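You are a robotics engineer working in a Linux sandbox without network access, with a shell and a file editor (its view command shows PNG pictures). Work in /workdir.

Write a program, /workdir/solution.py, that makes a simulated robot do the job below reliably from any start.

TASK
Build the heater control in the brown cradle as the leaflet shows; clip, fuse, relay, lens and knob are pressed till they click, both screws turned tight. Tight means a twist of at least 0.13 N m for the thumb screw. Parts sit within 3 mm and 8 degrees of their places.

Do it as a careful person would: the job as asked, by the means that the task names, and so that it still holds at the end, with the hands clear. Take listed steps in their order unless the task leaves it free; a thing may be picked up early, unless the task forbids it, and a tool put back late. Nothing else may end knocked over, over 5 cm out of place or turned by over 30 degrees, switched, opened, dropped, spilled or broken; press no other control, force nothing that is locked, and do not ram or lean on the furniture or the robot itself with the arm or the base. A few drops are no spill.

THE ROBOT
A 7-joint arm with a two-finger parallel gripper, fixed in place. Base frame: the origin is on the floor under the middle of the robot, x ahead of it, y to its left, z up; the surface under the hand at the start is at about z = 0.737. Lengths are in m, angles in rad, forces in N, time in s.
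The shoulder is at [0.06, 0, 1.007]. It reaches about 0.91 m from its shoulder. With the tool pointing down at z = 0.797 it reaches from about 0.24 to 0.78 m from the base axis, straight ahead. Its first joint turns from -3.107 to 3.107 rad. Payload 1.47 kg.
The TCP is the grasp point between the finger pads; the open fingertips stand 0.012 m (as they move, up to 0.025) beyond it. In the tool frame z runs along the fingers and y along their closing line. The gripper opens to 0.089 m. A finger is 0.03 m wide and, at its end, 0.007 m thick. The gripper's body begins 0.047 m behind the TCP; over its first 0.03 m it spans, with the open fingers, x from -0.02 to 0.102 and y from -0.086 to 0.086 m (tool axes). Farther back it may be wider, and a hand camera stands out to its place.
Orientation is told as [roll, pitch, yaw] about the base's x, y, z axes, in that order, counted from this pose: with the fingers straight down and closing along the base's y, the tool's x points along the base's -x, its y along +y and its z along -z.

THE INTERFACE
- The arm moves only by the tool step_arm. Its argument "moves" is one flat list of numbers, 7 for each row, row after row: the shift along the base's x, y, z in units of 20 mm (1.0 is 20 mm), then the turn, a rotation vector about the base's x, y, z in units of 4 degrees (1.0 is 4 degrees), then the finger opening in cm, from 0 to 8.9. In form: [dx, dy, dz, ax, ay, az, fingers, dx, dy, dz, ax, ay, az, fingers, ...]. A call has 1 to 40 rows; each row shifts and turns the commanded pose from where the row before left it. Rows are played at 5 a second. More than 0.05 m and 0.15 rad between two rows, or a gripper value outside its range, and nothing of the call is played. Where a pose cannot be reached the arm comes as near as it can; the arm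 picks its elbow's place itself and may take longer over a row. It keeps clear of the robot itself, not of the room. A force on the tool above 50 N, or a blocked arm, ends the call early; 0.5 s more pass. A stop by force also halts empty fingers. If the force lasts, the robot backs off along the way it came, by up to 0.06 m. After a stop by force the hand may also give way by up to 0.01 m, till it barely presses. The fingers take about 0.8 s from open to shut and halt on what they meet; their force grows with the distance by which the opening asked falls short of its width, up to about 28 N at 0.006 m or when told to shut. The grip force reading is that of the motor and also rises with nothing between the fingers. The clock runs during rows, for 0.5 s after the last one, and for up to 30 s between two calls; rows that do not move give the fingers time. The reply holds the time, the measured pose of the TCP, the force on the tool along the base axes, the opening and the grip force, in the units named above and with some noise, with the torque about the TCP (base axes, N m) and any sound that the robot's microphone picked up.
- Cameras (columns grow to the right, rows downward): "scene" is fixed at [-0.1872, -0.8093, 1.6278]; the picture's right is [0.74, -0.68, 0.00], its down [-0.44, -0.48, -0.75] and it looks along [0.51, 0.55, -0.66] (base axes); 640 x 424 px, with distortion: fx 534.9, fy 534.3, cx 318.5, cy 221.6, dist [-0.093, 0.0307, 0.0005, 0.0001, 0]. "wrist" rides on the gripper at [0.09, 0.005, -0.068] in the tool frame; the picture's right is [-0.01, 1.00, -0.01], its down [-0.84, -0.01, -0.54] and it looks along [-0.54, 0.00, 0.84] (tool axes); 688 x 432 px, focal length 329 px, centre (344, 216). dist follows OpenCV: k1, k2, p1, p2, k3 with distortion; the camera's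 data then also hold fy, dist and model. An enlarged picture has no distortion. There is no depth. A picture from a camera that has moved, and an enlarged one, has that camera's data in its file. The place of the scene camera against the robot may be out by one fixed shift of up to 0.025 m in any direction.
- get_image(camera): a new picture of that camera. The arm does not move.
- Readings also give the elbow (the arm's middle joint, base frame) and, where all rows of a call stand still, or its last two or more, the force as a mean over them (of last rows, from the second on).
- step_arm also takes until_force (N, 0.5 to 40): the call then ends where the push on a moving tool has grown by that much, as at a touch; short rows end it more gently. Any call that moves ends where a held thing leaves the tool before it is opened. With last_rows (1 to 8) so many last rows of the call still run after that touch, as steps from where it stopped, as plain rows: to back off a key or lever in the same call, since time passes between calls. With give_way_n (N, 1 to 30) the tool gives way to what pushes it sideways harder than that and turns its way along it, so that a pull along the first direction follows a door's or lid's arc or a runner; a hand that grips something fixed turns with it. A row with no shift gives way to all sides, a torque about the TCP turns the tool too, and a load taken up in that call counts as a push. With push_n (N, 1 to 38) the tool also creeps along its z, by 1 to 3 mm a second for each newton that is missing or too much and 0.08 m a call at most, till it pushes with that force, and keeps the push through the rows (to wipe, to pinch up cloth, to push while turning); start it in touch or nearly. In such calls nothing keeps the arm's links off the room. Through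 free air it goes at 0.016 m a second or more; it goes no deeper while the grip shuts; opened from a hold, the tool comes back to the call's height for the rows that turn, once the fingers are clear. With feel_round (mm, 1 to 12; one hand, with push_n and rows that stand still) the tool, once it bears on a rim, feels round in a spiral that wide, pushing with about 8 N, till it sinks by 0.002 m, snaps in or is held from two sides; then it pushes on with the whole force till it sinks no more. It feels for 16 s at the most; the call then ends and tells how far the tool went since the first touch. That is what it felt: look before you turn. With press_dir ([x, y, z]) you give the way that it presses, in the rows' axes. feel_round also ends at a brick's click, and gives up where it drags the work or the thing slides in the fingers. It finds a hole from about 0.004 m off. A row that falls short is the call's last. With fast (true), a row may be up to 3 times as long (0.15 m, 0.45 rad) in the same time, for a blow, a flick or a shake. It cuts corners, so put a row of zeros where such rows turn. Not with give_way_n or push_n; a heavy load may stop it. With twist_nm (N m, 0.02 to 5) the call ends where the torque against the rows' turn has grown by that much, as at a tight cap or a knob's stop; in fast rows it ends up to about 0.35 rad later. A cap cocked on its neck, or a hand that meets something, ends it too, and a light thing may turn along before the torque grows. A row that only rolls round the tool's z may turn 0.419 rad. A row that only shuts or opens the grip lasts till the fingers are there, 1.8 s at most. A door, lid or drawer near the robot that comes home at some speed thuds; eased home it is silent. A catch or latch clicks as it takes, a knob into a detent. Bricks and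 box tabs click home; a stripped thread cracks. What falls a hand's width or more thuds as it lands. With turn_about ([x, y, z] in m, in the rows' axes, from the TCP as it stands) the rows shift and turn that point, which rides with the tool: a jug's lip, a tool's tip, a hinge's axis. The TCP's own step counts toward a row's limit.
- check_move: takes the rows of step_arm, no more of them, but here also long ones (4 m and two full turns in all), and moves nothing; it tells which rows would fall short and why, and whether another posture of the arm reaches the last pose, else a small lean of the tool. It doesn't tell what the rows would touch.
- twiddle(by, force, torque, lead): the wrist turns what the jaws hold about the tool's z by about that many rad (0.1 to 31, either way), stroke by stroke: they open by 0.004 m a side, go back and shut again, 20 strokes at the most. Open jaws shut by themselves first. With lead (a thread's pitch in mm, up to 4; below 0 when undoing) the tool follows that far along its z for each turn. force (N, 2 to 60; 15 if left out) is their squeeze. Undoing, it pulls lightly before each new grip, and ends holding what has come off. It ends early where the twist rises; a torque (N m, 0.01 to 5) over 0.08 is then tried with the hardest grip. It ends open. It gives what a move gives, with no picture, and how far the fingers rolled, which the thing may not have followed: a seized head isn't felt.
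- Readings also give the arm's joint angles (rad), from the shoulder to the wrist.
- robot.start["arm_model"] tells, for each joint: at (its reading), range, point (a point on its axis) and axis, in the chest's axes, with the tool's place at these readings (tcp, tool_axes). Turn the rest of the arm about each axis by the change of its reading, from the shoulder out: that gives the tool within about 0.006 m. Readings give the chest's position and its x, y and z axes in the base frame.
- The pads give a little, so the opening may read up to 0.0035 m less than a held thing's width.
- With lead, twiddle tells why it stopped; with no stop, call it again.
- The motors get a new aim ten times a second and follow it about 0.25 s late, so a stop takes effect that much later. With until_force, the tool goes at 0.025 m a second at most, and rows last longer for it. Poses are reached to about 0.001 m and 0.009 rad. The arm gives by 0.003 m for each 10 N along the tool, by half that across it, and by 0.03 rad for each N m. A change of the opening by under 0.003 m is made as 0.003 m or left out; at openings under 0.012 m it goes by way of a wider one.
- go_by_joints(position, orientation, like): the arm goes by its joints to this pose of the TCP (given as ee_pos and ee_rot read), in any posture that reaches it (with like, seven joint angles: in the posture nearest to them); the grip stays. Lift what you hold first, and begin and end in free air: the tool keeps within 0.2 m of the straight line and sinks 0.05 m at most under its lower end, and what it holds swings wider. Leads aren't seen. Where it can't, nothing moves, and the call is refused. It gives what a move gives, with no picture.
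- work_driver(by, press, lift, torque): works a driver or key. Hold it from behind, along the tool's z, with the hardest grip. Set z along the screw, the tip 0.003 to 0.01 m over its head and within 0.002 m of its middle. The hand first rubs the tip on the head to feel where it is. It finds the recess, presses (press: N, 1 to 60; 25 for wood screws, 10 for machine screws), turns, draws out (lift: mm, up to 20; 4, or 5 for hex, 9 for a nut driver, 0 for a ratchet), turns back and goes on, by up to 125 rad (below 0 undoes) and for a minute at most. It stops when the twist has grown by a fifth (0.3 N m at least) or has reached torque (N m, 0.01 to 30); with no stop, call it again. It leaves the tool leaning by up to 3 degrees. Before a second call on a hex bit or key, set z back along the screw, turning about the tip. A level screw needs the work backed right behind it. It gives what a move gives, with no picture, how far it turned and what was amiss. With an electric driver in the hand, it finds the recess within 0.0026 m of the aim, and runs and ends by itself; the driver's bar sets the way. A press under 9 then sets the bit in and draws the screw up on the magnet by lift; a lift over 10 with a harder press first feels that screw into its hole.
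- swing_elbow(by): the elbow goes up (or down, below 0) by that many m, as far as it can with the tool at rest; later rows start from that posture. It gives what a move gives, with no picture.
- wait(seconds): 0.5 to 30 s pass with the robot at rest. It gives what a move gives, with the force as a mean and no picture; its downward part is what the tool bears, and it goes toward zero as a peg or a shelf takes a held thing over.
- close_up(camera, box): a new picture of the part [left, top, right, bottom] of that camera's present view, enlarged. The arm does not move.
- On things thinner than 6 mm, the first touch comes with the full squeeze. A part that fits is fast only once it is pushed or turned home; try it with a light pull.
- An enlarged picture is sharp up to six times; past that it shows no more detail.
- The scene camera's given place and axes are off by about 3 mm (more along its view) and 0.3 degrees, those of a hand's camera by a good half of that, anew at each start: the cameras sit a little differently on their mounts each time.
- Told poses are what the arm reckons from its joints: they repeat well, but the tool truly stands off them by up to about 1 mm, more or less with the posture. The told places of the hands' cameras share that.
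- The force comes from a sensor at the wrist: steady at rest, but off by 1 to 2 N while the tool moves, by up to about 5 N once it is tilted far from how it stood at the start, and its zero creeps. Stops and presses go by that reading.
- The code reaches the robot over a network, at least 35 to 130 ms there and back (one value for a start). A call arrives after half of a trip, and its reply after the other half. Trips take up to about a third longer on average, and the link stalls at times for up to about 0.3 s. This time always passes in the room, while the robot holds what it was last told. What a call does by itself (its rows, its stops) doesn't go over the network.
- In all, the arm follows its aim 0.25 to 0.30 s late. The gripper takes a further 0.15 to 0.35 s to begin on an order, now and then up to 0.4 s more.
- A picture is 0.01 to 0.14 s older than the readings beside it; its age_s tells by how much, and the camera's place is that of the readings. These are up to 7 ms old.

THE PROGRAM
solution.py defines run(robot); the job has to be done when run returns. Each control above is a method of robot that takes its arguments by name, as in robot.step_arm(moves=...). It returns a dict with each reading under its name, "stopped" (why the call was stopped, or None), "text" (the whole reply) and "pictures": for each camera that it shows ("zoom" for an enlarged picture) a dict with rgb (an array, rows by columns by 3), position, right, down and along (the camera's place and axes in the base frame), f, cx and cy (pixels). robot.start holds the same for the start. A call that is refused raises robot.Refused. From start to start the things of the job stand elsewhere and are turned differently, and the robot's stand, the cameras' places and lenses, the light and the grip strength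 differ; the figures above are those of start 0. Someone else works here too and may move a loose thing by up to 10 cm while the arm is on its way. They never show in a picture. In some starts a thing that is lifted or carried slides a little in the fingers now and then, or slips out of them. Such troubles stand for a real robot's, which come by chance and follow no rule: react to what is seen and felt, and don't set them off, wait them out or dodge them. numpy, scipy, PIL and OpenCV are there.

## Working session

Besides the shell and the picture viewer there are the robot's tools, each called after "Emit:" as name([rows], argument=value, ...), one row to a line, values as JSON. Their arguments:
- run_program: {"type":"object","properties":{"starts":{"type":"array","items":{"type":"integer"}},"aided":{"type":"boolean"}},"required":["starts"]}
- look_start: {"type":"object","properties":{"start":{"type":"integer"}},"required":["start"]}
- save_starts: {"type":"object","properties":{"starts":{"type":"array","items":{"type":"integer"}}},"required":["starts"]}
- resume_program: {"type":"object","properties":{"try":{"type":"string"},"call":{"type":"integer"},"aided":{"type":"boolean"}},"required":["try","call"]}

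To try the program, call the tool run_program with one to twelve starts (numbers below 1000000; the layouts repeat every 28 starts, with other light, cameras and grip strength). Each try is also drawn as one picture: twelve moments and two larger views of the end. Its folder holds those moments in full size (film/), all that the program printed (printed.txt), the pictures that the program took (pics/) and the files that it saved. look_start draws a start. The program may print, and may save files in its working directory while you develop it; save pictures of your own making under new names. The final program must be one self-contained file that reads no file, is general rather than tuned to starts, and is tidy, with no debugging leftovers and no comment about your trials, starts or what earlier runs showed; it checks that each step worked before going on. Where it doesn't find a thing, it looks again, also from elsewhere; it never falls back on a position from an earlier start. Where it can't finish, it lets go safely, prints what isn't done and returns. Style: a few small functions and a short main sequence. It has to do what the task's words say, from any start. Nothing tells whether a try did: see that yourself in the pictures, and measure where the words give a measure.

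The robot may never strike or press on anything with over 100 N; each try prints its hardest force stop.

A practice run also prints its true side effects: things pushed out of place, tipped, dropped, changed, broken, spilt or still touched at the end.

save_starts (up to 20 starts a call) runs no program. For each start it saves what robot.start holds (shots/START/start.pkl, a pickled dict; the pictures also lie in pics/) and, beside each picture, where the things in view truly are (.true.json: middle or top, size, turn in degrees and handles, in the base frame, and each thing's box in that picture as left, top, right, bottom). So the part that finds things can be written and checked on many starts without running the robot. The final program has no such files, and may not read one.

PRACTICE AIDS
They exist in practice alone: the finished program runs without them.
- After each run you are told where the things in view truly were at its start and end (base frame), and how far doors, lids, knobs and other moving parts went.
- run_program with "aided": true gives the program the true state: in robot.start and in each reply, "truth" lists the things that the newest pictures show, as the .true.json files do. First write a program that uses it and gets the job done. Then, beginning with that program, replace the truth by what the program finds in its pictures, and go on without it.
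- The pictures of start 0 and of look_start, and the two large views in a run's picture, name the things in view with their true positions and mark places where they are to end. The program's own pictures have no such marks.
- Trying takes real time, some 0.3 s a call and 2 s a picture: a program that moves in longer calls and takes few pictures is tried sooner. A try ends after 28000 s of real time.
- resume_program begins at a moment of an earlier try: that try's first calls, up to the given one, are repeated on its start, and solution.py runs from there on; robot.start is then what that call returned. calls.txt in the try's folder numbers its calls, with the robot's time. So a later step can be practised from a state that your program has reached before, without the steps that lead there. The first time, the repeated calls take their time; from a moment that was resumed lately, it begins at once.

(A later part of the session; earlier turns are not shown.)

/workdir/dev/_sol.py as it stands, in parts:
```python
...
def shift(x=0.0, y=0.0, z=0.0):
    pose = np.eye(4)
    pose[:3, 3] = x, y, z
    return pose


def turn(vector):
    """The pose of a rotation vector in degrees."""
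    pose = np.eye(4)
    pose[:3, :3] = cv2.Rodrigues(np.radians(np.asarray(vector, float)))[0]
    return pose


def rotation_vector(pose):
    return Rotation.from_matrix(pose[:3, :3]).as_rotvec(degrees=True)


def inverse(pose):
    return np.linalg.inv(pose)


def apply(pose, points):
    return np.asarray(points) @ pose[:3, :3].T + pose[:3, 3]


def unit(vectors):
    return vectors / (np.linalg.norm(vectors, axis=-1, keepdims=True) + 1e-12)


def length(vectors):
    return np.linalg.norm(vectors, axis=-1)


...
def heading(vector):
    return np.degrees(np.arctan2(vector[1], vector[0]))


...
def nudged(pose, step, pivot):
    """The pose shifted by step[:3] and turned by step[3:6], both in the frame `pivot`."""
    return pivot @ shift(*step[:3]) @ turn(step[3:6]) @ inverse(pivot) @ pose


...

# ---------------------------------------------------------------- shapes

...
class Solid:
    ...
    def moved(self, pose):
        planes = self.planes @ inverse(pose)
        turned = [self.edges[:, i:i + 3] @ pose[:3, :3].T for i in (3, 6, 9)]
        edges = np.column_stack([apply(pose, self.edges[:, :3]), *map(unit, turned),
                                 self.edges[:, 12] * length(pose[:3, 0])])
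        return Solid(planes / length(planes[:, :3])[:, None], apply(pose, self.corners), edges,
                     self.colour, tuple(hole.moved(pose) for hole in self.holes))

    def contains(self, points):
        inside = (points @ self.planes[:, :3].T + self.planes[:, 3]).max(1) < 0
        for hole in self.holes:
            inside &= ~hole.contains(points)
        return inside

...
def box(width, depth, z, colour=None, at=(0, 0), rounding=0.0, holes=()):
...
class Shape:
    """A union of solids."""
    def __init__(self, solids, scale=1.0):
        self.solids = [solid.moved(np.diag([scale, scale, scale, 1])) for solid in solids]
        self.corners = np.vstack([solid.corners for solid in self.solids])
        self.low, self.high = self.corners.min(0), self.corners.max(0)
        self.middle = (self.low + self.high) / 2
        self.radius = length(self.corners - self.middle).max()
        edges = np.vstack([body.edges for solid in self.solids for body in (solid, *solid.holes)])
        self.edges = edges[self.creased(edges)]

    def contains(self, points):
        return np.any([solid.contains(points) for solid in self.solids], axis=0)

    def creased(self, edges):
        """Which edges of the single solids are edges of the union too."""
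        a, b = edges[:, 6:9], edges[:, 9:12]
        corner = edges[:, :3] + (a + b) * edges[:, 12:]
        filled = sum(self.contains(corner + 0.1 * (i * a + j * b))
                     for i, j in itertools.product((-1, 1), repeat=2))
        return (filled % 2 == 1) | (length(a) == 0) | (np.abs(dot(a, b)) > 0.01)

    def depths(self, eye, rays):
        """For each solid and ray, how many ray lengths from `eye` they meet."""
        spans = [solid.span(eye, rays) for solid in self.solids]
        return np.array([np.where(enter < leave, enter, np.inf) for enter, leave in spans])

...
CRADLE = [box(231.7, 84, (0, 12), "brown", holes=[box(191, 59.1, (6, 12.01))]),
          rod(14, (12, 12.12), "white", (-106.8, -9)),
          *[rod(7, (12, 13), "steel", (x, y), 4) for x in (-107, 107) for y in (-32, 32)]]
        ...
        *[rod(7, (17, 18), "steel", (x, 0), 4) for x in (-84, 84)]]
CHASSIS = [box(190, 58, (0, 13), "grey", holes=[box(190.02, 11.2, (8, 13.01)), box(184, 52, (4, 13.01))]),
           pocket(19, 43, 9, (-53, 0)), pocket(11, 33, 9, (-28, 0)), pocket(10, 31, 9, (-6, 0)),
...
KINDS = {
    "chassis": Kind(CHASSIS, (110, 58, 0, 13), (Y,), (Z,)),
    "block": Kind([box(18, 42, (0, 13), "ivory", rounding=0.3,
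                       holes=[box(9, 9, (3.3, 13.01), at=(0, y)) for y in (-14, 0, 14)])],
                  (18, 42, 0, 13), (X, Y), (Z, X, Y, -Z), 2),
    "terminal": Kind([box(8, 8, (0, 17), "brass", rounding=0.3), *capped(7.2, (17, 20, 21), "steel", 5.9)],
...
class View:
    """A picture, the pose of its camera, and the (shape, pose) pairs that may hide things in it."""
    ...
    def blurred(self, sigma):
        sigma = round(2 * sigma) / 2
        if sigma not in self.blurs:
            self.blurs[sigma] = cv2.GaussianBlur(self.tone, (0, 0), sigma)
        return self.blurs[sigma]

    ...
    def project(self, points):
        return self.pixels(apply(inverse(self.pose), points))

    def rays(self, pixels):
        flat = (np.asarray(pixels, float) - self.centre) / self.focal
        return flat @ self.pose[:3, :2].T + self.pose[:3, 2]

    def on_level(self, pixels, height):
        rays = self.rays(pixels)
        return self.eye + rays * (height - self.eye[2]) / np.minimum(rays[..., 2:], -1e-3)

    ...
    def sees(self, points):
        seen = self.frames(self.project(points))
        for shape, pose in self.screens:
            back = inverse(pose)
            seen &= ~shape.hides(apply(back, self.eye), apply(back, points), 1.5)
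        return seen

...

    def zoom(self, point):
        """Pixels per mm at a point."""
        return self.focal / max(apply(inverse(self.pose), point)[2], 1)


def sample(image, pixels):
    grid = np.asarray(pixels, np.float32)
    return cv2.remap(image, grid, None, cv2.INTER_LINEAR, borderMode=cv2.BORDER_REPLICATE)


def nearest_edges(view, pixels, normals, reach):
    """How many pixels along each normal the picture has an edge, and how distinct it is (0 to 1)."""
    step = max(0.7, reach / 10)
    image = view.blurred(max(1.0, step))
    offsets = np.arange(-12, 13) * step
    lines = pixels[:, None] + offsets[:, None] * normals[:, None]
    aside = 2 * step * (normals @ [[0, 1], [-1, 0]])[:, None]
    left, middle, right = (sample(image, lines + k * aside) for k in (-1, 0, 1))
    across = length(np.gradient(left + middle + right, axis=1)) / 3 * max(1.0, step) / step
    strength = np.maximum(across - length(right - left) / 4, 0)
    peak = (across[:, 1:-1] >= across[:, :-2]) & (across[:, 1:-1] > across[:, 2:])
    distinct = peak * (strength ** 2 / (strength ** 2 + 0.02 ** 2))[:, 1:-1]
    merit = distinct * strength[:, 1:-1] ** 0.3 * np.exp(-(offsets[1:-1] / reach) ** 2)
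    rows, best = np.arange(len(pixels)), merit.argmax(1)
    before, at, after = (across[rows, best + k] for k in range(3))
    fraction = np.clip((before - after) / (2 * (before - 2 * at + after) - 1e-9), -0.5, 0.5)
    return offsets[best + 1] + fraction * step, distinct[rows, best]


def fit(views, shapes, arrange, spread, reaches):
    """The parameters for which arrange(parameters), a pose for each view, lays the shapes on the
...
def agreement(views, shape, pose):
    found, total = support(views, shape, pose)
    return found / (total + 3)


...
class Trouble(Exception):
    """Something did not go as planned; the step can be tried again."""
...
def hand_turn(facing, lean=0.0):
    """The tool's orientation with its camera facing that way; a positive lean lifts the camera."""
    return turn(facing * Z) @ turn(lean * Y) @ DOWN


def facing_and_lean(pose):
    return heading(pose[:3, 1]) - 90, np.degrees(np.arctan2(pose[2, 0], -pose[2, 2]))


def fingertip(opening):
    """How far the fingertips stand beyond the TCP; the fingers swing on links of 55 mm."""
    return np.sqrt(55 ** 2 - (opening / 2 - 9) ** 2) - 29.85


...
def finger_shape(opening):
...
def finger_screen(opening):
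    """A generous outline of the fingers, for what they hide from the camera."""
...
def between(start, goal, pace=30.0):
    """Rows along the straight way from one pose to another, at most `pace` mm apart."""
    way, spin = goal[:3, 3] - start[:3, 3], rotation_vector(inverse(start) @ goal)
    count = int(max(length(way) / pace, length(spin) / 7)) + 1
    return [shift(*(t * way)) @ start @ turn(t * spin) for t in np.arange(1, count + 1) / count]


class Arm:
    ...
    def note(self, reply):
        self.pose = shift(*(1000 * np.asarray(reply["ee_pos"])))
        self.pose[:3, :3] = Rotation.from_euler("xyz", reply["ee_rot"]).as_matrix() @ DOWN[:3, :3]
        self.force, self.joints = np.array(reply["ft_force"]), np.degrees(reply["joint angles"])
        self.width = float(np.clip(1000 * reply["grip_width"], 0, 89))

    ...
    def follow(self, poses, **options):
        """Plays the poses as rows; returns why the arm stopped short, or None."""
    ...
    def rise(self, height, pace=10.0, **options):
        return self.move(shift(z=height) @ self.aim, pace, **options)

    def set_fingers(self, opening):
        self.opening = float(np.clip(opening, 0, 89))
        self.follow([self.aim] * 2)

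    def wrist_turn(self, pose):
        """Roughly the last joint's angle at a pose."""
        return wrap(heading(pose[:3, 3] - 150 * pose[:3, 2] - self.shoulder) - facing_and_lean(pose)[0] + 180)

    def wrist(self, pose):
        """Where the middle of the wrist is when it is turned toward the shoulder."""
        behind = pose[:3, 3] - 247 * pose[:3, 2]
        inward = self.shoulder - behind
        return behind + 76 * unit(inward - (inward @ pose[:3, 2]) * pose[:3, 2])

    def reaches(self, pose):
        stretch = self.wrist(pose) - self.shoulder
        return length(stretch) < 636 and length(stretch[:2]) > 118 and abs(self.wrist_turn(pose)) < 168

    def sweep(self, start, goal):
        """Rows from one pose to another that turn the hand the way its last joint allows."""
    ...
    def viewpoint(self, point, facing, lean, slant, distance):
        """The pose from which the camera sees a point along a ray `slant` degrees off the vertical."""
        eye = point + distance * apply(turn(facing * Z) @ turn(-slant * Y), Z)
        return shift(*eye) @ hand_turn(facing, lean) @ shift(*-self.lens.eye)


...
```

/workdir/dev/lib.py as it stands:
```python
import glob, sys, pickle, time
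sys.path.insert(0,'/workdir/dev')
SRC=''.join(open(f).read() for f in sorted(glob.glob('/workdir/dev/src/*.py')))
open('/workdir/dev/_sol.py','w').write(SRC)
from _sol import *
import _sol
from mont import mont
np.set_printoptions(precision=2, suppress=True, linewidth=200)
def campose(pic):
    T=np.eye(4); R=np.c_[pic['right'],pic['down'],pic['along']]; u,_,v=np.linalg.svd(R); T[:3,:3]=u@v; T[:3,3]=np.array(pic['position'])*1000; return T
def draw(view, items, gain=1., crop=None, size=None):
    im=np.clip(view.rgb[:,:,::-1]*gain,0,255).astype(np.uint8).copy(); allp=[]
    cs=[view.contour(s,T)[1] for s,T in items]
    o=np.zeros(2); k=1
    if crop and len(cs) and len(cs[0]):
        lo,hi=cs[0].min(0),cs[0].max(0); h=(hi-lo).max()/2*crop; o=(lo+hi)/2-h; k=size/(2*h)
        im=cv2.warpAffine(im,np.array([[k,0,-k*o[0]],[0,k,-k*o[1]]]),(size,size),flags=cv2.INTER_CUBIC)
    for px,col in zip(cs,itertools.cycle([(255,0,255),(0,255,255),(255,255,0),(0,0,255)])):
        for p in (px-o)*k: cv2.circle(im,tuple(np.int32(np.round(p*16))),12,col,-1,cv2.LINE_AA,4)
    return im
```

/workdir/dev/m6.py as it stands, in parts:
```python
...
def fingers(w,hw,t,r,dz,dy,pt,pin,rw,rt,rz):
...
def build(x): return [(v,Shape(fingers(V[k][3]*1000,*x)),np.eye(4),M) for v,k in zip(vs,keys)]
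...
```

View /workdir/pics/m.png

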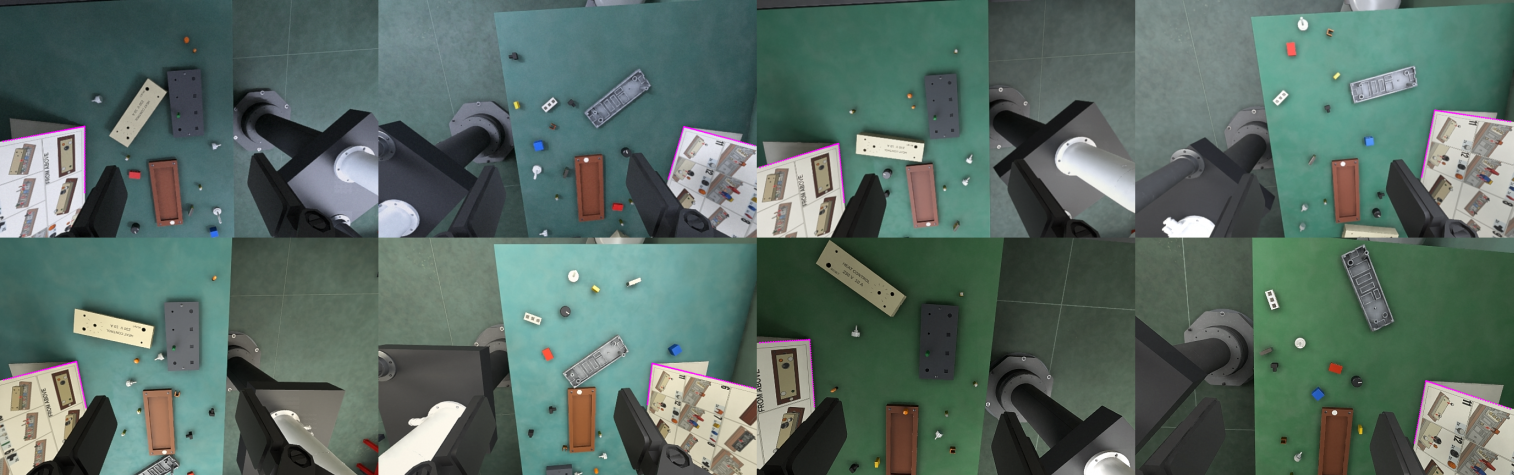

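```bash
cd /workdir && python3 - <<'E'
import re
p='dev/src/c_vision.py'; s=open(p).read()
s=s.replace('''    def zoom(self, point):''','''    def silhouette(self, shape, pose):
        return filled([self.project(apply(pose, solid.corners)) for solid in shape.solids], self.size)

    def zoom(self, point):''')
s=s.replace('''def nearest_edges(''','''def filled(outlines, size):
    """A mask of the convex hulls of several sets of pixels."""
    mask = np.zeros(size[::-1], np.uint8)
    for pixels in outlines:
        cv2.fillConvexPoly(mask, cv2.convexHull(np.int32(np.clip(pixels, -8000, 8000) * 4)), 1, shift=2)
    return mask


def disc(radius):
    return cv2.getStructuringElement(cv2.MORPH_ELLIPSE, (2 * round(radius) + 1,) * 2)


def nearest_edges(''')
open(p,'w').write(s)
p='dev/src/a_geometry.py'; s=open(p).read()
s=s.replace('''        filled = sum(self.contains(corner + 0.1 * (i * a + j * b))
                     for i, j in itertools.product((-1, 1), repeat=2))
        return (filled % 2 == 1)''','''        quadrants = sum(self.contains(corner + 0.1 * (i * a + j * b))
                        for i, j in itertools.product((-1, 1), repeat=2))
        return (quadrants % 2 == 1)''')
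s=s.replace('''def rotation_vector(pose):''','''def scaled(factor):
    return np.diag([factor, factor, factor, 1.0])


def rotation_vector(pose):''').replace("solid.moved(np.diag([scale, scale, scale, 1]))","solid.moved(scaled(scale))")
s=s.replace('''# ---------------------------------------------------------------- shapes''','''def grid(*axes):
    return np.stack(np.meshgrid(*axes, indexing="ij"), -1)


# ---------------------------------------------------------------- shapes''')
open(p,'w').write(s)
p='dev/src/b_kit.py'; s=open(p).read()
s=s.replace('''CHASSIS = [''','''LEAFLET = [box(400, 1, (0, 280)).moved(turn(-28 * X)), box(400, 130, (0, 2), at=(0, 65))]
CHASSIS = [''')
open(p,'w').write(s)
E
cat > dev/src/e_bench.py <<'E'


# ---------------------------------------------------------------- the bench and ways over it

CELL = 0.5


@dataclass(eq=False)
class Thing:
    name: str
    shape: Shape
    pose: np.ndarray
    fixed: bool = False         # a fixture, or a part that has been fitted
    read: bool = False          # its marks have been looked at

    @property
    def kind(self):
        return KINDS[self.name]

    @property
    def middle(self):
        return apply(self.pose, self.shape.middle)

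    @property
    def corners(self):
        return apply(self.pose, self.shape.corners)

    def hits(self, eye, rays):
        """The heights at which rays from `eye` meet it."""
        back = inverse(self.pose)
        return eye[2] + rays[:, 2] * self.shape.depths(apply(back, eye), rays @ back[:3, :3].T).min(0)


@functools.lru_cache(maxsize=64)
def relief_patch(thing, pose_key):
    """The first cell that a thing covers, and its height over that and the following cells."""
    low, high = np.floor(thing.corners.min(0) / CELL), np.ceil(thing.corners.max(0) / CELL) + 1
    cells, eye = CELL * grid(np.arange(low[0], high[0]), np.arange(low[1], high[1]), low[2]), thing.middle + 1e6 * Z
    heights = [thing.hits(eye, batch - eye) for batch in np.array_split(cells.reshape(-1, 3), 1 + cells.size // 30000)]
    return np.int32(low[:2]), np.concatenate(heights).reshape(cells.shape[:2])


class Relief:
    """A map of heights over the bench."""

    def __init__(self, level, things):
        patches = [relief_patch(thing, thing.pose.tobytes()) for thing in things]
        self.first = np.min([first for first, _ in patches], 0) - 1
        self.heights = np.full(np.max([first + patch.shape for first, patch in patches], 0) + 1 - self.first,
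                               level, np.float32)
        for first, patch in patches:
            i, j = first - self.first
            window = self.heights[i:i + patch.shape[0], j:j + patch.shape[1]]
            np.maximum(window, patch, out=window)

    def under(self, points):
        cells = np.rint(points[..., :2] / CELL).astype(int) - self.first
        return self.heights.flat[np.ravel_multi_index(cells.T, self.heights.shape, mode="clip").T]

    def lift(self, points, pose):
        """By how much the points at this pose must rise to be clear of everything."""
        placed = apply(pose, points)
        return (self.under(placed) - placed[:, 2]).max()


def block_points(x, y, z, pitch):
    """Points on those faces of a piece of the hand that can face down while the jaws are level."""
    points = grid(*(np.linspace(a, b, int((b - a) / pitch) + 2) for a, b in (x, y, z)))
    return np.vstack([face.reshape(-1, 3) for face in (points[0], points[-1], points[:, :, -1])])


@functools.lru_cache(maxsize=256)
def hand_points(closed, opened, margin, lens):
    """The room that the hand takes between two openings, with a margin round the fingers."""
    tip, outer, (x, y, z) = max(fingertip(closed), fingertip(opened)) + min(margin, 1.2), opened / 2 + margin, lens
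    finger = np.vstack([block_points((-15 - margin, 15 + margin), (closed / 2 + 0.4, outer + 7), (tip - 42, tip), 2),
                        block_points((-8 - margin, 8 + margin), (outer + 7, outer + 14), (tip - 42, tip - 11), 3),
                        block_points((-18 - margin, 18 + margin), (closed / 2, outer + 34), (-50, tip - 41), 5),
                        block_points((-30, 30), (0, max(outer + 48, 60)), (-75, -40), 8),
                        block_points((-54, 54), (0, 60), (-300, -70), 14),
                        block_points((-64, x), (0, 26), (-125, -76), 10)])
    return np.vstack([finger, finger * (1, -1, 1), block_points((x - 24, x + 40), (y - 30, y + 30), (z - 45, z + 18), 8)])


class Bench:
    """What is known of the things on the bench; its frame is the cradle's."""
    AREA = (-497, 497), (-207, 430)

    def __init__(self, arm, frame, scale):
        self.arm, self.frame, self.scale, self.level = arm, frame, scale, frame[2, 3]
        self.shapes = {name: Shape(kind.solids, scale) for name, kind in KINDS.items()}
        self.things = [Thing("cradle", Shape(CRADLE, scale), frame, fixed=True)]
        self.held, self.in_hand = None, np.eye(4)

    def named(self, name):
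        return [thing for thing in self.things if thing.name == name]

    def relief(self, *without):
        return Relief(self.level, [thing for thing in self.things if thing not in (self.held, *without)])

    def hand(self, closed, opened, margin):
        return hand_points(round(closed, 1), round(opened, 1), margin, tuple(self.arm.lens.eye))

    def load(self):
        """The room that the hand needs on its way, with what it holds."""
        points = self.hand(0, max(self.arm.width, self.arm.opening), 6)
        if self.held:
            outline = self.held.shape.edges[::3, :3]
            points = np.vstack([points, apply(self.in_hand, outline + 6 * unit(outline - self.held.shape.middle))])
        return points


def arched(bench, relief, stops):
    """Rows through the stops that go straight up first, over everything, and straight down at last."""
    load = bench.load()
    path = [stops[0], *(pose for a, b in zip(stops, stops[1:]) for pose in bench.arm.sweep(a, b))]
    needs = [max(relief.lift(load, pose) + 12 for pose in between(a, b, 8)) for a, b in zip(path[:1] + path, path)]
    heights = [pose[2, 3] + max(0, *needs[i:i + 2]) for i, pose in enumerate(path)]
    heights = np.minimum(np.maximum.accumulate(heights), np.maximum.accumulate(heights[::-1])[::-1])
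    path = [shift(z=height - pose[2, 3]) @ pose for pose, height in zip(path, heights)]
    path = [stops[0], path[0], *path, path[-1], stops[-1]]
    return [pose for a, b in zip(path, path[1:]) for pose in between(a, b, 45)]


def travel(bench, goal):
    """Takes the hand to a pose, by a detour toward the robot if the straight way is barred."""
    arm, relief = bench.arm, bench.relief()

    def drawn_in(pose, radius):
        outward = (pose[:3, 3] - arm.shoulder) * (1, 1, 0)
        return shift(*(-unit(outward) * max(0, length(outward) - radius))) @ pose

    ways = []
    for radius in (1000, 620, 520, 420):
        rows = arched(bench, relief, [arm.aim, drawn_in(arm.aim, radius), drawn_in(goal, radius), goal]
                      if radius < 1000 else [arm.aim, goal])
        ways.append((sum(not arm.reaches(pose, 6) for pose in rows), len(ways), rows))
        if ways[-1][0] == 0:
            break
    stopped = arm.follow(min(ways)[2])
    if stopped:
        raise Trouble(f"the arm stopped on its way ({stopped})")


def effort(arm, goal):
    """About how many rows it takes to get to a pose."""
    return length((goal - arm.aim)[:3, 3]) / 30 + abs(arm.wrist_turn(goal) - arm.wrist_turn(arm.aim)) / 7


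def vantage(bench, point, distance, slant, facings=range(0, 360, 20)):
    """The handiest pose from which the camera sees a point from about that distance and slant."""
    arm, relief, load = bench.arm, bench.relief(), bench.load()
    options = [(arm.viewpoint(point, facing, 28 - slant - more - less, slant + more, distance),
                (abs(more) + less) / 2) for facing in facings for more in (0, 15, -15) for less in (0, 12)]
    for pose, _ in sorted(options, key=lambda option: option[1] + effort(arm, option[0]) / 3):
        if arm.reaches(pose, -25) and relief.lift(load, pose) < -12 and not any(
                leaflet.hits(apply(pose, arm.lens.eye), (point - apply(pose, arm.lens.eye))[None]) > point[2]
                for leaflet in bench.named("leaflet")):
            return pose
    return None


def face(bench, point, distance, slant=0, facings=range(0, 360, 20)):
    """Points the camera at a place; tells whether the arm can do that."""
    pose = vantage(bench, point, distance, slant, facings)
    if pose is not None:
        travel(bench, pose)
    return pose is not None
E
python3 - <<'E'
p='/workdir/dev/src/d_arm.py'; s=open(p).read()
s=s.replace('''    def reaches(self, pose):
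        stretch = self.wrist(pose) - self.shoulder
        return length(stretch) < 636 and length(stretch[:2]) > 118 and abs(self.wrist_turn(pose)) < 168''','''    def reaches(self, pose, slack=0.0):
        stretch = self.wrist(pose) - self.shoulder
        return length(stretch) < 632 + slack and length(stretch[:2]) > 125 - 2 * slack \\
            and abs(self.wrist_turn(pose)) < 160 + slack''')
open(p,'w').write(s)
E
cat > dev/src/f_setup.py <<'E'


# ---------------------------------------------------------------- getting to know the bench

BENCH_HEIGHT = 740.0


def cradle_in(view):
    """The cradle's pose, scaled to its size, if the picture shows all of it."""
    tone, shape = view.blurred(1.0), Shape(CRADLE)
    for redness in (0.1, 0.2, 0.0, 0.3):
        mask = cv2.morphologyEx(np.uint8(tone[..., 0] - tone[..., 1] > redness), cv2.MORPH_OPEN, disc(3))
        for outline in cv2.findContours(mask, cv2.RETR_EXTERNAL, cv2.CHAIN_APPROX_SIMPLE)[0]:
            middle, sides, angle = cv2.minAreaRect(np.float32(view.on_level(outline[:, 0], BENCH_HEIGHT + 12)[:, :2]))
            if not (190 < max(sides) < 300 and 65 < min(sides) < 130):
                continue
            poses = [shift(*middle, BENCH_HEIGHT) @ turn((angle + 90 * (sides[0] < sides[1]) + flip) * Z)
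                     @ scaled(max(sides) / 233) for flip in (0, 180)]
            spot = grid(range(-114, -99, 2), range(-16, -1, 2), 12)[:, :, 0]
            rough = max(poses, key=lambda pose: sample(tone, view.project(apply(pose, spot))).mean())

            def arrange(values):
                return [rough @ shift(*values[:2]) @ turn(values[2] * Z) @ scaled(1 + values[3] / 100)]

            pose, = arrange(fit([view], [shape], arrange, (10, 10, 5, 5), (10, 8, 6, 4, 3, 2)))
            if agreement([view], shape, pose) > 0.55 and view.sees(apply(pose, shape.solids[0].corners)).all():
                return pose
    return None


def find_cradle(arm):
    """Looks down from high up, farther and farther to either side, till the cradle shows."""
    arm.opening = 20.0
    arm.rise(max(0, BENCH_HEIGHT + 370 - arm.aim[2, 3]), 30)
    twist = 110 * np.sign(arm.wrist_turn(arm.aim))
    for distance, azimuth in itertools.product((500, 380), (0, 20, 40, 60, -20, -40, 90, -70)):
        place = arm.shoulder + distance * apply(turn(azimuth * Z), X)
        goal = shift(*place[:2], BENCH_HEIGHT + 370) @ hand_turn(azimuth + 180 - twist, 22)
        arm.follow([*arm.sweep(arm.aim, goal), goal])
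        pose = cradle_in(arm.view())
        if pose is not None:
            yield pose


def calibrate(arm, rough):
    """Measures the cradle, the kit's scale and the camera's true place on the hand; None if they don't fit."""
    views = []
    for end, twists in ((-70, (60, 180, 300)), (70, (300, 180, 60))):
        point = apply(rough, (end, 0, 12))
        for twist in twists:
            goal = shift(*(point + 120 * Z)) @ hand_turn(heading(point - arm.shoulder) + twist)
            above = shift(z=arm.aim[2, 3] - goal[2, 3]) @ goal
            arm.follow([*arm.sweep(arm.aim, above), *between(above, goal), goal])
            views.append(arm.view(point, 60))
    shapes, hands = [Shape(CRADLE)] * len(views), []
    for opening in (12, 40, 70):
        arm.set_fingers(opening)
        views.append(arm.view(apply(arm.pose, 12 * Z), 24 + opening / 5))
        views[-1].screens = []
        shapes.append(finger_shape(arm.width))
        hands.append(arm.pose)

    def cradle(values):
        return nudged(rough, values, shift(*rough[:3, 3])) @ scaled(1 + values[6] / 100)

    def correction(values):
        return shift(*values[7:10]) @ turn(values[10:])

    def arrange(values):
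        return [view.pose @ inverse(view.pose @ correction(values)) @ pose
                for view, pose in zip(views, [cradle(values)] * 6 + hands)]

    values = fit(views, shapes, arrange, (10, 10, 10, 0.1, 0.1, 5, 4, 2, 2, 3, 0.1, 0.1, 0.1),
                 (10, 8, 6, 4, 3, 2, 1.5, 1, 0.6, 0.4, 0.3))
    quality = [agreement([view], shape, pose) for view, shape, pose in zip(views, shapes, arrange(values))]
    log('cal', values, np.array(quality))  #DEV
    if np.median(quality[:6]) < 0.55:
        return None
    arm.correction = correction(values)
    arm.lens.pose = arm.lens.pose @ arm.correction
    pose = cradle(values)
    return Bench(arm, shift(*pose[:3, 3]) @ turn(heading(pose[:3, 0]) * Z), length(pose[:3, 0]))


def leaflet_in(bench, view):
    """The leaflet, placed by the edge on which it stands."""
    cells = grid(range(-450, 450, 2), range(60, 500, 2), 0)[:, :, 0]
    tone = sample(view.tone[..., 0], view.project(apply(bench.frame, cells)))
    bright = np.uint8(tone > (np.median(tone[:, :40]) + np.percentile(tone, 92)) / 2)
    card = cv2.morphologyEx(cv2.morphologyEx(bright, cv2.MORPH_CLOSE, disc(3)), cv2.MORPH_OPEN, disc(2))
    outline = max(cv2.findContours(card, cv2.RETR_EXTERNAL, cv2.CHAIN_APPROX_NONE)[0], key=cv2.contourArea)
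    points = cells[outline[:, 0, 1], outline[:, 0, 0]]

    def front(yaw, depth):
        turned = apply(turn(-yaw * Z), points)
        return turned[turned[:, 1] < np.percentile(turned[:, 1], 6) + depth]

    yaw = max(np.arange(-45, 45, 0.5), key=lambda yaw: len(front(yaw, 2.5)))
    edge = front(yaw, 8)
    left, right = edge[:, 0].min(), edge[:, 0].max()
    pose = bench.frame @ turn(yaw * Z) @ shift((left + right) / 2, np.median(edge[:, 1]))
    return Thing("leaflet", Shape(LEAFLET, (right - left) / 400), pose, fixed=True)


def find_leaflet(bench):
    """Adds the leaflet to the bench, so that the hand keeps clear of it."""
    arm = bench.arm
    arm.opening = 20.0
    arm.rise(bench.level + 370 - arm.aim[2, 3], 40)
    for twist in (50, -50, 0):
        goal = shift(*apply(bench.frame, (0, 0, 370))) @ hand_turn(heading(-bench.frame[:3, 1]) + twist, 42)
        arm.follow([*arm.sweep(arm.aim, goal), goal])
        leaflet = leaflet_in(bench, arm.view())
        if 330 < 2 * leaflet.shape.high[0] < 540:
            bench.things.append(leaflet)
            return
    raise Trouble("the leaflet is not to be seen")


def meet_bench(arm):
    for rough in find_cradle(arm):
        bench = calibrate(arm, rough)
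        if bench:
            find_leaflet(bench)
            return bench
        arm.rise(240, 30)
    raise Trouble("the cradle is not to be seen")
E
cat > dev/hook.py <<'E'


# ---- development hook
import pickle, time, os, sys, traceback
np.set_printoptions(precision=2, suppress=True, linewidth=220)
DEV = dict(calls=0, t=0.0, views={}, cpu=time.process_time(), real=time.time())
def log(*a):
    with open('log.txt', 'a') as f:
        print(f"[{DEV['calls']} t{DEV['t']:.0f} c{time.process_time()-DEV['cpu']:.0f} r{time.time()-DEV['real']:.0f}]",
              *[round(float(x), 2) if isinstance(x, (float, np.floating)) else x for x in a], file=f)
_call = Arm.call
def _devcall(self, name, **k):
    r = _call(self, name, **k)
    DEV['calls'] += 1; DEV['t'] = r.get('time', DEV['t'])
    if 'truth' in r: DEV['truth'] = r['truth']
    with open('text.txt', 'a') as f:
        print(f"=== {DEV['calls']} {name}", {a: b for a, b in k.items() if a != 'moves'}, len(k.get('moves', ())) // 7, '\n', r['text'], file=f)
    return r
Arm.call = _devcall
_view = Arm.view
def _devview(self, *a, **k):
    v = _view(self, *a, **k); v.number = DEV['calls']
    with open('views.pkl', 'ab') as f: pickle.dump((DEV['calls'], v.focal, v.centre, v.pose, self.pose, self.width), f)
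    return v
Arm.view = _devview
def save(bench, tag=''):
    a = bench.arm
    st = dict(call=DEV['calls'], tag=tag, frame=bench.frame, scale=bench.scale, aim=a.aim, opening=a.opening, correction=a.correction,
              shoulder=a.shoulder, lens=(a.lens.focal, a.lens.centre, a.lens.size, a.lens.pose), width=a.width, pose=a.pose, joints=a.joints,
              things=[dict({k: v for k, v in t.__dict__.items() if k != 'shape'}, size=t.shape.high[0], held=t is bench.held) for t in bench.things], in_hand=bench.in_hand)
    with open('states.pkl', 'ab') as f: pickle.dump(st, f)
    log('SAVE', tag)
def load_all(path):
    out = []
    with open(path, 'rb') as f:
        while f.peek(1): out.append(pickle.load(f))
    return out
def restore(st, robot=None):
    a = Arm.__new__(Arm); a.robot, a.clicked = robot, False
    a.aim, a.opening, a.correction, a.shoulder, a.width, a.pose, a.joints = (st[k] for k in ('aim', 'opening', 'correction', 'shoulder', 'width', 'pose', 'joints'))
    f, c, size, p = st['lens']
    a.lens = View(dict(rgb=np.zeros((size[1], size[0], 3), np.uint8), f=f, cx=c[0] + .5, cy=c[1] + .5), p)
    if robot: a.note(robot.start)
    b = Bench(a, st['frame'], st['scale']); b.in_hand = st['in_hand']
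    for d in st['things'][1:]:
        d = dict(d); size, held = d.pop('size'), d.pop('held')
        t = Thing(shape=Shape(LEAFLET, size / 200) if d['name'] == 'leaflet' else b.shapes[d['name']], **{k: v for k, v in d.items() if k in Thing.__dataclass_fields__})
        b.things.append(t)
        if held: b.held = t
    return b
E
cat > dev/exp1.py <<'E'
def run(robot):
    bench=meet_bench(Arm(robot)); arm=bench.arm; save(bench,'met')
    for x,y in ((-340,230),(-340,-40),(0,0),(340,-40),(340,230)):
        p=apply(bench.frame,(x,y,0))
        if face(bench,p,340):
            arm.view(); log('at',x,y,arm.joints,arm.wrist_turn(arm.aim),np.array(facing_and_lean(arm.aim)))
            for dx in (-85,85):
                for dy in (-85,85): arm.view(apply(bench.frame,(x+dx,y+dy,0)),95)
        else: log('no vantage',x,y)
E
cat > dev/build.sh <<'E'
#!/bin/bash
# build.sh [extra files...] : development build;  build.sh final : the finished program
cd /workdir
if [ "$1" = final ]; then cat dev/src/*.py | grep -v '#DEV' > solution.py; else cat dev/src/*.py dev/hook.py "$@" > solution.py; fi
python3 -c "import ast;ast.parse(open('solution.py').read())" && wc -l solution.py
E
chmod +x dev/build.sh
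python3 - <<'E'
p='/workdir/dev/lib.py'; s=open(p).read()
s=s.replace("open('/workdir/dev/_sol.py','w').write(SRC)","open('/workdir/dev/_sol.py','w').write(SRC+open('/workdir/dev/hook.py').read()+'''\ndef log(*a):\n    if DEV.get('verbose'): print(*[round(float(x), 2) if isinstance(x, (float, np.floating)) else x for x in a])\ndef save(*a): pass\n''')")
s+='''
class Run:
    def __init__(s,name):
        s.dir=sorted(glob.glob(f'/workdir/runs/{name}'))[-1]
        s.views={v[0]:v for v in load_all(s.dir+'/views.pkl')}
        try: s.states=load_all(s.dir+'/states.pkl')
        except FileNotFoundError: s.states=[]
        files=[f for f in sorted(glob.glob(s.dir+'/pics/*.png'),key=lambda f:int(f.split('/')[-1].split('_')[0])) if '/000_' not in f]
        s.files=dict(zip(sorted(s.views),files[-len(s.views):] if len(files)>=len(s.views) else files))
    def view(s,n):
        _,f,c,cp,tp,w=s.views[n]
        v=View(dict(rgb=cv2.imread(s.files[n])[:,:,::-1].copy(),f=f,cx=c[0]+.5,cy=c[1]+.5),cp,[(finger_screen(round(2*w)/2),tp)]); v.tool=tp; v.number=n
        return v
    def bench(s,call=1e9):
        return restore([st for st in s.states if st['call']<=call][-1])
'''
open(p,'w').write(s)
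E
dev/build.sh dev/exp1.py
```

```text
949 solution.py
```

Emit:
run_program(starts=[1,3,4,6,7,12])

```text
start 1: the program crashed; ended at 63 s after 34 calls; force stops 0; side effects: none; picture: runs/014_start1/film.png
truly, at the start (base frame, m): grey chassis middle [0.819, 0.216, 0.764], turned -165.0 degrees; ceramic terminal block middle [0.13, 0.414, 0.751], turned 168.0 degrees; brass terminal middle [0.69, -0.033, 0.755], turned 91.0 degrees; brass terminal middle [0.335, 0.136, 0.755], turned -34.0 degrees; brass terminal middle [0.371, 0.102, 0.755], turned -170.0 degrees; bimetal cut-out middle [0.459, 0.412, 0.754], turned 20.0 degrees; yellow capacitor middle [0.377, 0.65, 0.754], turned -158.0 degrees; cord grommet middle [0.163, 0.363, 0.754], turned 26.0 degrees; cord grommet middle [0.337, 0.167, 0.754], turned -44.0 degrees; neon lamp middle [0.482, 0.462, 0.758], turned -57.0 degrees; white cam spindle middle [0.202, 0.316, 0.772], turned -125.0 degrees; green reset plunger middle [0.563, 0.094, 0.775], turned -47.0 degrees; cream cover middle [0.285, 0.522, 0.759], turned 116.0 degrees; copper saddle clip middle [0.427, 0.504, 0.751], turned 149.0 degrees; red fuse carrier middle [0.113, 0.515, 0.75], turned -11.0 degrees; blue relay middle [0.261, 0.4, 0.754], turned 25.0 degrees
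truly, at the end (base frame, m): grey chassis middle [0.819, 0.216, 0.764], turned -165.0 degrees; ceramic terminal block middle [0.13, 0.414, 0.751], turned 168.0 degrees; brass terminal middle [0.69, -0.033, 0.755], turned 91.0 degrees; brass terminal middle [0.335, 0.136, 0.755], turned -34.0 degrees; brass terminal middle [0.371, 0.102, 0.755], turned -170.0 degrees; bimetal cut-out middle [0.459, 0.412, 0.754], turned 20.0 degrees; yellow capacitor middle [0.377, 0.65, 0.754], turned -158.0 degrees; cord grommet middle [0.163, 0.363, 0.754], turned 26.0 degrees; cord grommet middle [0.337, 0.167, 0.754], turned -44.0 degrees; neon lamp middle [0.482, 0.462, 0.758], turned -57.0 degrees; white cam spindle middle [0.202, 0.316, 0.772], turned -125.0 degrees; green reset plunger middle [0.563, 0.094, 0.775], turned -47.0 degrees; cream cover middle [0.285, 0.522, 0.759], turned 116.0 degrees; copper saddle clip middle [0.427, 0.504, 0.751], turned 149.0 degrees; red fuse carrier middle [0.113, 0.515, 0.75], turned -11.0 degrees; blue relay middle [0.261, 0.4, 0.754], turned 25.0 degrees
Traceback (most recent call last):
  File "solution.py", line 942, in run
    bench=meet_bench(Arm(robot)); arm=bench.arm; save(bench,'met')
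  File "solution.py", line 887, in meet_bench
    find_leaflet(bench)
    ~~~~~~~~~~~~^^^^^^^
  File "solution.py", line 880, in find_leaflet
    raise Trouble("the leaflet is not to be seen")
<run_path>.Trouble: the leaflet is not to be seen

start 3: the program ran to its end; ended at 74 s after 59 calls; force stops 0; side effects: none; picture: runs/014_start3/film.png
truly, at the start (base frame, m): grey chassis middle [0.803, 0.348, 0.759], turned 29.0 degrees; ceramic terminal block middle [0.079, 0.496, 0.747], turned 14.0 degrees; brass terminal middle [0.339, 0.501, 0.757], turned 79.0 degrees; brass terminal middle [0.608, 0.071, 0.751], turned -114.0 degrees; brass terminal middle [0.41, 0.219, 0.751], turned -138.0 degrees; bimetal cut-out middle [0.241, 0.587, 0.75], turned 62.0 degrees; yellow capacitor middle [0.443, 0.386, 0.756], turned -57.0 degrees; cord grommet middle [0.254, 0.434, 0.75], turned -137.0 degrees; cord grommet middle [0.154, 0.472, 0.75], turned 122.0 degrees; neon lamp middle [0.665, 0.226, 0.753], turned 26.0 degrees; white cam spindle middle [0.204, 0.391, 0.767], turned 175.0 degrees; green reset plunger middle [0.549, 0.235, 0.77], turned -39.0 degrees; cream cover middle [0.214, 0.772, 0.754], turned -82.0 degrees; copper saddle clip middle [0.288, 0.578, 0.747], turned -92.0 degrees; red fuse carrier middle [0.21, 0.535, 0.746], turned -145.0 degrees; blue relay middle [0.329, 0.344, 0.75], turned 70.0 degrees
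truly, at the end (base frame, m): grey chassis middle [0.803, 0.348, 0.759], turned 29.0 degrees; ceramic terminal block middle [0.079, 0.496, 0.747], turned 14.0 degrees; bimetal cut-out middle [0.241, 0.587, 0.75], turned 62.0 degrees; yellow capacitor middle [0.443, 0.386, 0.756], turned -57.0 degrees; cord grommet middle [0.254, 0.434, 0.75], turned -137.0 degrees; cord grommet middle [0.154, 0.472, 0.75], turned 122.0 degrees; white cam spindle middle [0.204, 0.391, 0.767], turned 175.0 degrees; green reset plunger middle [0.549, 0.235, 0.77], turned -39.0 degrees; cream cover middle [0.214, 0.772, 0.754], turned -82.0 degrees; copper saddle clip middle [0.288, 0.578, 0.747], turned -92.0 degrees; red fuse carrier middle [0.21, 0.535, 0.746], turned -145.0 degrees; blue relay middle [0.329, 0.344, 0.75], turned 70.0 degrees; thumb screw middle [-0.002, 0.651, 0.75], turned -29.0 degrees; thumb screw middle [0.624, 0.28, 0.75], turned 22.0 degrees; dial knob middle [0.103, 0.571, 0.75], turned 69.0 degrees; heater control leaflet middle [0.56, 0.597, 0.865], turned -59.0 degrees

start 4: the program ran to its end; ended at 76 s after 59 calls; force stops 0; side effects: none; picture: runs/014_start4/film.png
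truly, at the start (base frame, m): grey chassis middle [0.274, 0.715, 0.761], turned 84.0 degrees; ceramic terminal block middle [0.153, 0.577, 0.749], turned 175.0 degrees; brass terminal middle [0.584, 0.459, 0.753], turned -74.0 degrees; brass terminal middle [0.365, 0.386, 0.753], turned 152.0 degrees; brass terminal middle [0.548, 0.532, 0.753], turned -72.0 degrees; bimetal cut-out middle [0.326, 0.464, 0.752], turned 25.0 degrees; yellow capacitor middle [0.092, 0.517, 0.752], turned 149.0 degrees; cord grommet middle [0.195, 0.622, 0.752], turned 0.0 degrees; cord grommet middle [0.006, 0.603, 0.752], turned -128.0 degrees; neon lamp middle [0.652, 0.125, 0.755], turned -107.0 degrees; white cam spindle middle [0.259, 0.411, 0.768], turned 160.0 degrees; green reset plunger middle [0.57, 0.267, 0.771], turned -41.0 degrees; cream cover middle [0.646, 0.34, 0.756], turned 98.0 degrees; copper saddle clip middle [0.201, 0.539, 0.749], turned 107.0 degrees; red fuse carrier middle [0.534, 0.489, 0.748], turned 127.0 degrees; blue relay middle [0.211, 0.473, 0.752], turned -122.0 degrees
truly, at the end (base frame, m): grey chassis middle [0.274, 0.715, 0.761], turned 84.0 degrees; ceramic terminal block middle [0.153, 0.577, 0.749], turned 175.0 degrees; brass terminal middle [0.584, 0.459, 0.753], turned -74.0 degrees; brass terminal middle [0.365, 0.386, 0.753], turned 152.0 degrees; brass terminal middle [0.548, 0.532, 0.753], turned -72.0 degrees; bimetal cut-out middle [0.326, 0.464, 0.752], turned 25.0 degrees; yellow capacitor middle [0.092, 0.517, 0.752], turned 149.0 degrees; cord grommet middle [0.195, 0.622, 0.752], turned 0.0 degrees; cord grommet middle [0.006, 0.603, 0.752], turned -128.0 degrees; neon lamp middle [0.652, 0.125, 0.755], turned -107.0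 degrees; white cam spindle middle [0.259, 0.411, 0.768], turned 160.0 degrees; green reset plunger middle [0.57, 0.267, 0.771], turned -41.0 degrees; cream cover middle [0.646, 0.34, 0.756], turned 98.0 degrees; copper saddle clip middle [0.201, 0.539, 0.749], turned 107.0 degrees; red fuse carrier middle [0.534, 0.489, 0.748], turned 127.0 degrees; blue relay middle [0.211, 0.473, 0.752], turned -122.0 degrees

start 6: the program ran to its end; ended at 68 s after 57 calls; force stops 0; side effects: none; picture: runs/014_start6/film.png
truly, at the start (base frame, m): grey chassis middle [0.353, 0.637, 0.752], turned -144.0 degrees; ceramic terminal block middle [0.444, 0.511, 0.741], turned -78.0 degrees; brass terminal middle [0.727, 0.127, 0.745], turned -46.0 degrees; brass terminal middle [0.501, 0.193, 0.745], turned -168.0 degrees; brass terminal middle [0.757, 0.074, 0.745], turned 75.0 degrees; bimetal cut-out middle [0.266, 0.538, 0.744], turned -157.0 degrees; yellow capacitor middle [0.311, 0.476, 0.744], turned 134.0 degrees; cord grommet middle [0.438, 0.17, 0.744], turned 17.0 degrees; neon lamp middle [0.404, 0.37, 0.747], turned -48.0 degrees; white cam spindle middle [0.181, 0.521, 0.76], turned 64.0 degrees; green reset plunger middle [0.637, 0.097, 0.763], turned -51.0 degrees; cream cover middle [0.826, 0.12, 0.748], turned 111.0 degrees; copper saddle clip middle [0.187, 0.586, 0.741], turned 108.0 degrees; red fuse carrier middle [0.279, 0.414, 0.74], turned 70.0 degrees; blue relay middle [0.581, 0.552, 0.744], turned 4.0 degrees; thumb screw middle [0.715, 0.297, 0.744], turned 68.0 degrees
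truly, at the end (base frame, m): grey chassis middle [0.353, 0.637, 0.752], turned -144.0 degrees; brass terminal middle [0.727, 0.127, 0.745], turned -46.0 degrees; brass terminal middle [0.501, 0.193, 0.745], turned -168.0 degrees; brass terminal middle [0.757, 0.074, 0.745], turned 75.0 degrees; cord grommet middle [0.324, 0.735, 0.744], turned -150.0 degrees; cord grommet middle [0.438, 0.17, 0.744], turned 17.0 degrees; green reset plunger middle [0.637, 0.097, 0.763], turned -51.0 degrees; cream cover middle [0.826, 0.12, 0.748], turned 111.0 degrees; blue relay middle [0.581, 0.552, 0.744], turned 4.0 degrees; thumb screw middle [0.715, 0.297, 0.744], turned 68.0 degrees; thumb screw middle [0.572, 0.285, 0.749], turned 153.0 degrees; dial knob middle [0.604, 0.391, 0.744], turned -40.0 degrees; heater control leaflet middle [0.825, 0.447, 0.861], turned -45.0 degrees

start 7: the program ran to its end; ended at 71 s after 57 calls; force stops 0; side effects: none; picture: runs/014_start7/film.png
truly, at the start (base frame, m): grey chassis middle [0.404, 0.578, 0.752], turned 103.0 degrees; ceramic terminal block middle [0.341, 0.405, 0.741], turned -137.0 degrees; brass terminal middle [0.469, 0.111, 0.745], turned -116.0 degrees; brass terminal middle [0.615, 0.358, 0.745], turned 28.0 degrees; brass terminal middle [0.432, 0.319, 0.756], turned -58.0 degrees; bimetal cut-out middle [0.433, 0.254, 0.743], turned 77.0 degrees; yellow capacitor middle [0.26, 0.642, 0.744], turned -119.0 degrees; cord grommet middle [0.5, 0.471, 0.743], turned -80.0 degrees; cord grommet middle [0.212, 0.524, 0.743], turned -41.0 degrees; neon lamp middle [0.728, 0.096, 0.747], turned 79.0 degrees; white cam spindle middle [0.175, 0.576, 0.76], turned 153.0 degrees; green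 reset plunger middle [0.604, 0.094, 0.763], turned -49.0 degrees; cream cover middle [0.798, 0.11, 0.748], turned -55.0 degrees; copper saddle clip middle [0.264, 0.345, 0.74], turned -118.0 degrees; red fuse carrier middle [0.318, 0.312, 0.739], turned 34.0 degrees; blue relay middle [0.512, 0.419, 0.743], turned -145.0 degrees
truly, at the end (base frame, m): brass terminal middle [0.469, 0.111, 0.745], turned -116.0 degrees; brass terminal middle [0.615, 0.358, 0.745], turned 28.0 degrees; brass terminal middle [0.432, 0.319, 0.756], turned -58.0 degrees; bimetal cut-out middle [0.433, 0.254, 0.743], turned 77.0 degrees; neon lamp middle [0.728, 0.096, 0.747], turned 79.0 degrees; white cam spindle middle [0.175, 0.576, 0.76], turned 153.0 degrees; green reset plunger middle [0.604, 0.094, 0.763], turned -49.0 degrees; cream cover middle [0.798, 0.11, 0.748], turned -55.0 degrees; red fuse carrier middle [0.318, 0.312, 0.739], turned 34.0 degrees; thumb screw middle [0.527, 0.035, 0.743], turned 64.0 degrees; thumb screw middle [0.706, 0.032, 0.743], turned -110.0 degrees; amber lens middle [0.449, 0.157, 0.74], turned -133.0 degrees; dial knob middle [0.656, 0.247, 0.743], turned 78.0 degrees; heater control leaflet middle [0.774, 0.46, 0.857], turned -53.0 degrees

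start 12: the program ran to its end; ended at 71 s after 57 calls; force stops 0; side effects: none; picture: runs/014_start12/film.png
truly, at the start (base frame, m): grey chassis middle [0.31, 0.658, 0.756], turned -20.0 degrees; ceramic terminal block middle [0.173, 0.494, 0.745], turned -118.0 degrees; brass terminal middle [0.69, -0.043, 0.749], turned -133.0 degrees; brass terminal middle [0.512, 0.184, 0.749], turned 53.0 degrees; brass terminal middle [0.516, 0.08, 0.749], turned -179.0 degrees; bimetal cut-out middle [0.24, 0.398, 0.748], turned -23.0 degrees; yellow capacitor middle [0.547, 0.409, 0.748], turned 133.0 degrees; cord grommet middle [0.278, 0.382, 0.748], turned -48.0 degrees; cord grommet middle [0.579, 0.461, 0.748], turned -105.0 degrees; neon lamp middle [0.751, 0.323, 0.751], turned -156.0 degrees; white cam spindle middle [0.282, 0.466, 0.764], turned -6.0 degrees; green reset plunger middle [0.654, 0.102, 0.766], turned -49.0 degrees; cream cover middle [0.858, 0.085, 0.752], turned -172.0 degrees; copper saddle clip middle [0.425, 0.249, 0.745], turned 129.0 degrees; red fuse carrier middle [0.385, 0.48, 0.744], turned -64.0 degrees; blue relay middle [0.399, 0.405, 0.748], turned 175.0 degrees
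truly, at the end (base frame, m): grey chassis middle [0.31, 0.658, 0.756], turned -20.0 degrees; ceramic terminal block middle [0.173, 0.494, 0.745], turned -118.0 degrees; brass terminal middle [0.69, -0.043, 0.749], turned -133.0 degrees; brass terminal middle [0.512, 0.184, 0.749], turned 53.0 degrees; brass terminal middle [0.516, 0.08, 0.749], turned -179.0 degrees; bimetal cut-out middle [0.24, 0.398, 0.748], turned -23.0 degrees; yellow capacitor middle [0.547, 0.409, 0.748], turned 133.0 degrees; cord grommet middle [0.278, 0.382, 0.748], turned -48.0 degrees; cord grommet middle [0.579, 0.461, 0.748], turned -105.0 degrees; neon lamp middle [0.751, 0.323, 0.751], turned -156.0 degrees; white cam spindle middle [0.282, 0.466, 0.764], turned -6.0 degrees; green reset plunger middle [0.654, 0.102, 0.766], turned -49.0 degrees; cream cover middle [0.858, 0.085, 0.752], turned -172.0 degrees; copper saddle clip middle [0.425, 0.249, 0.745], turned 129.0 degrees; red fuse carrier middle [0.385, 0.48, 0.744], turned -64.0 degrees; blue relay middle [0.399, 0.405, 0.748], turned 175.0 degrees
```

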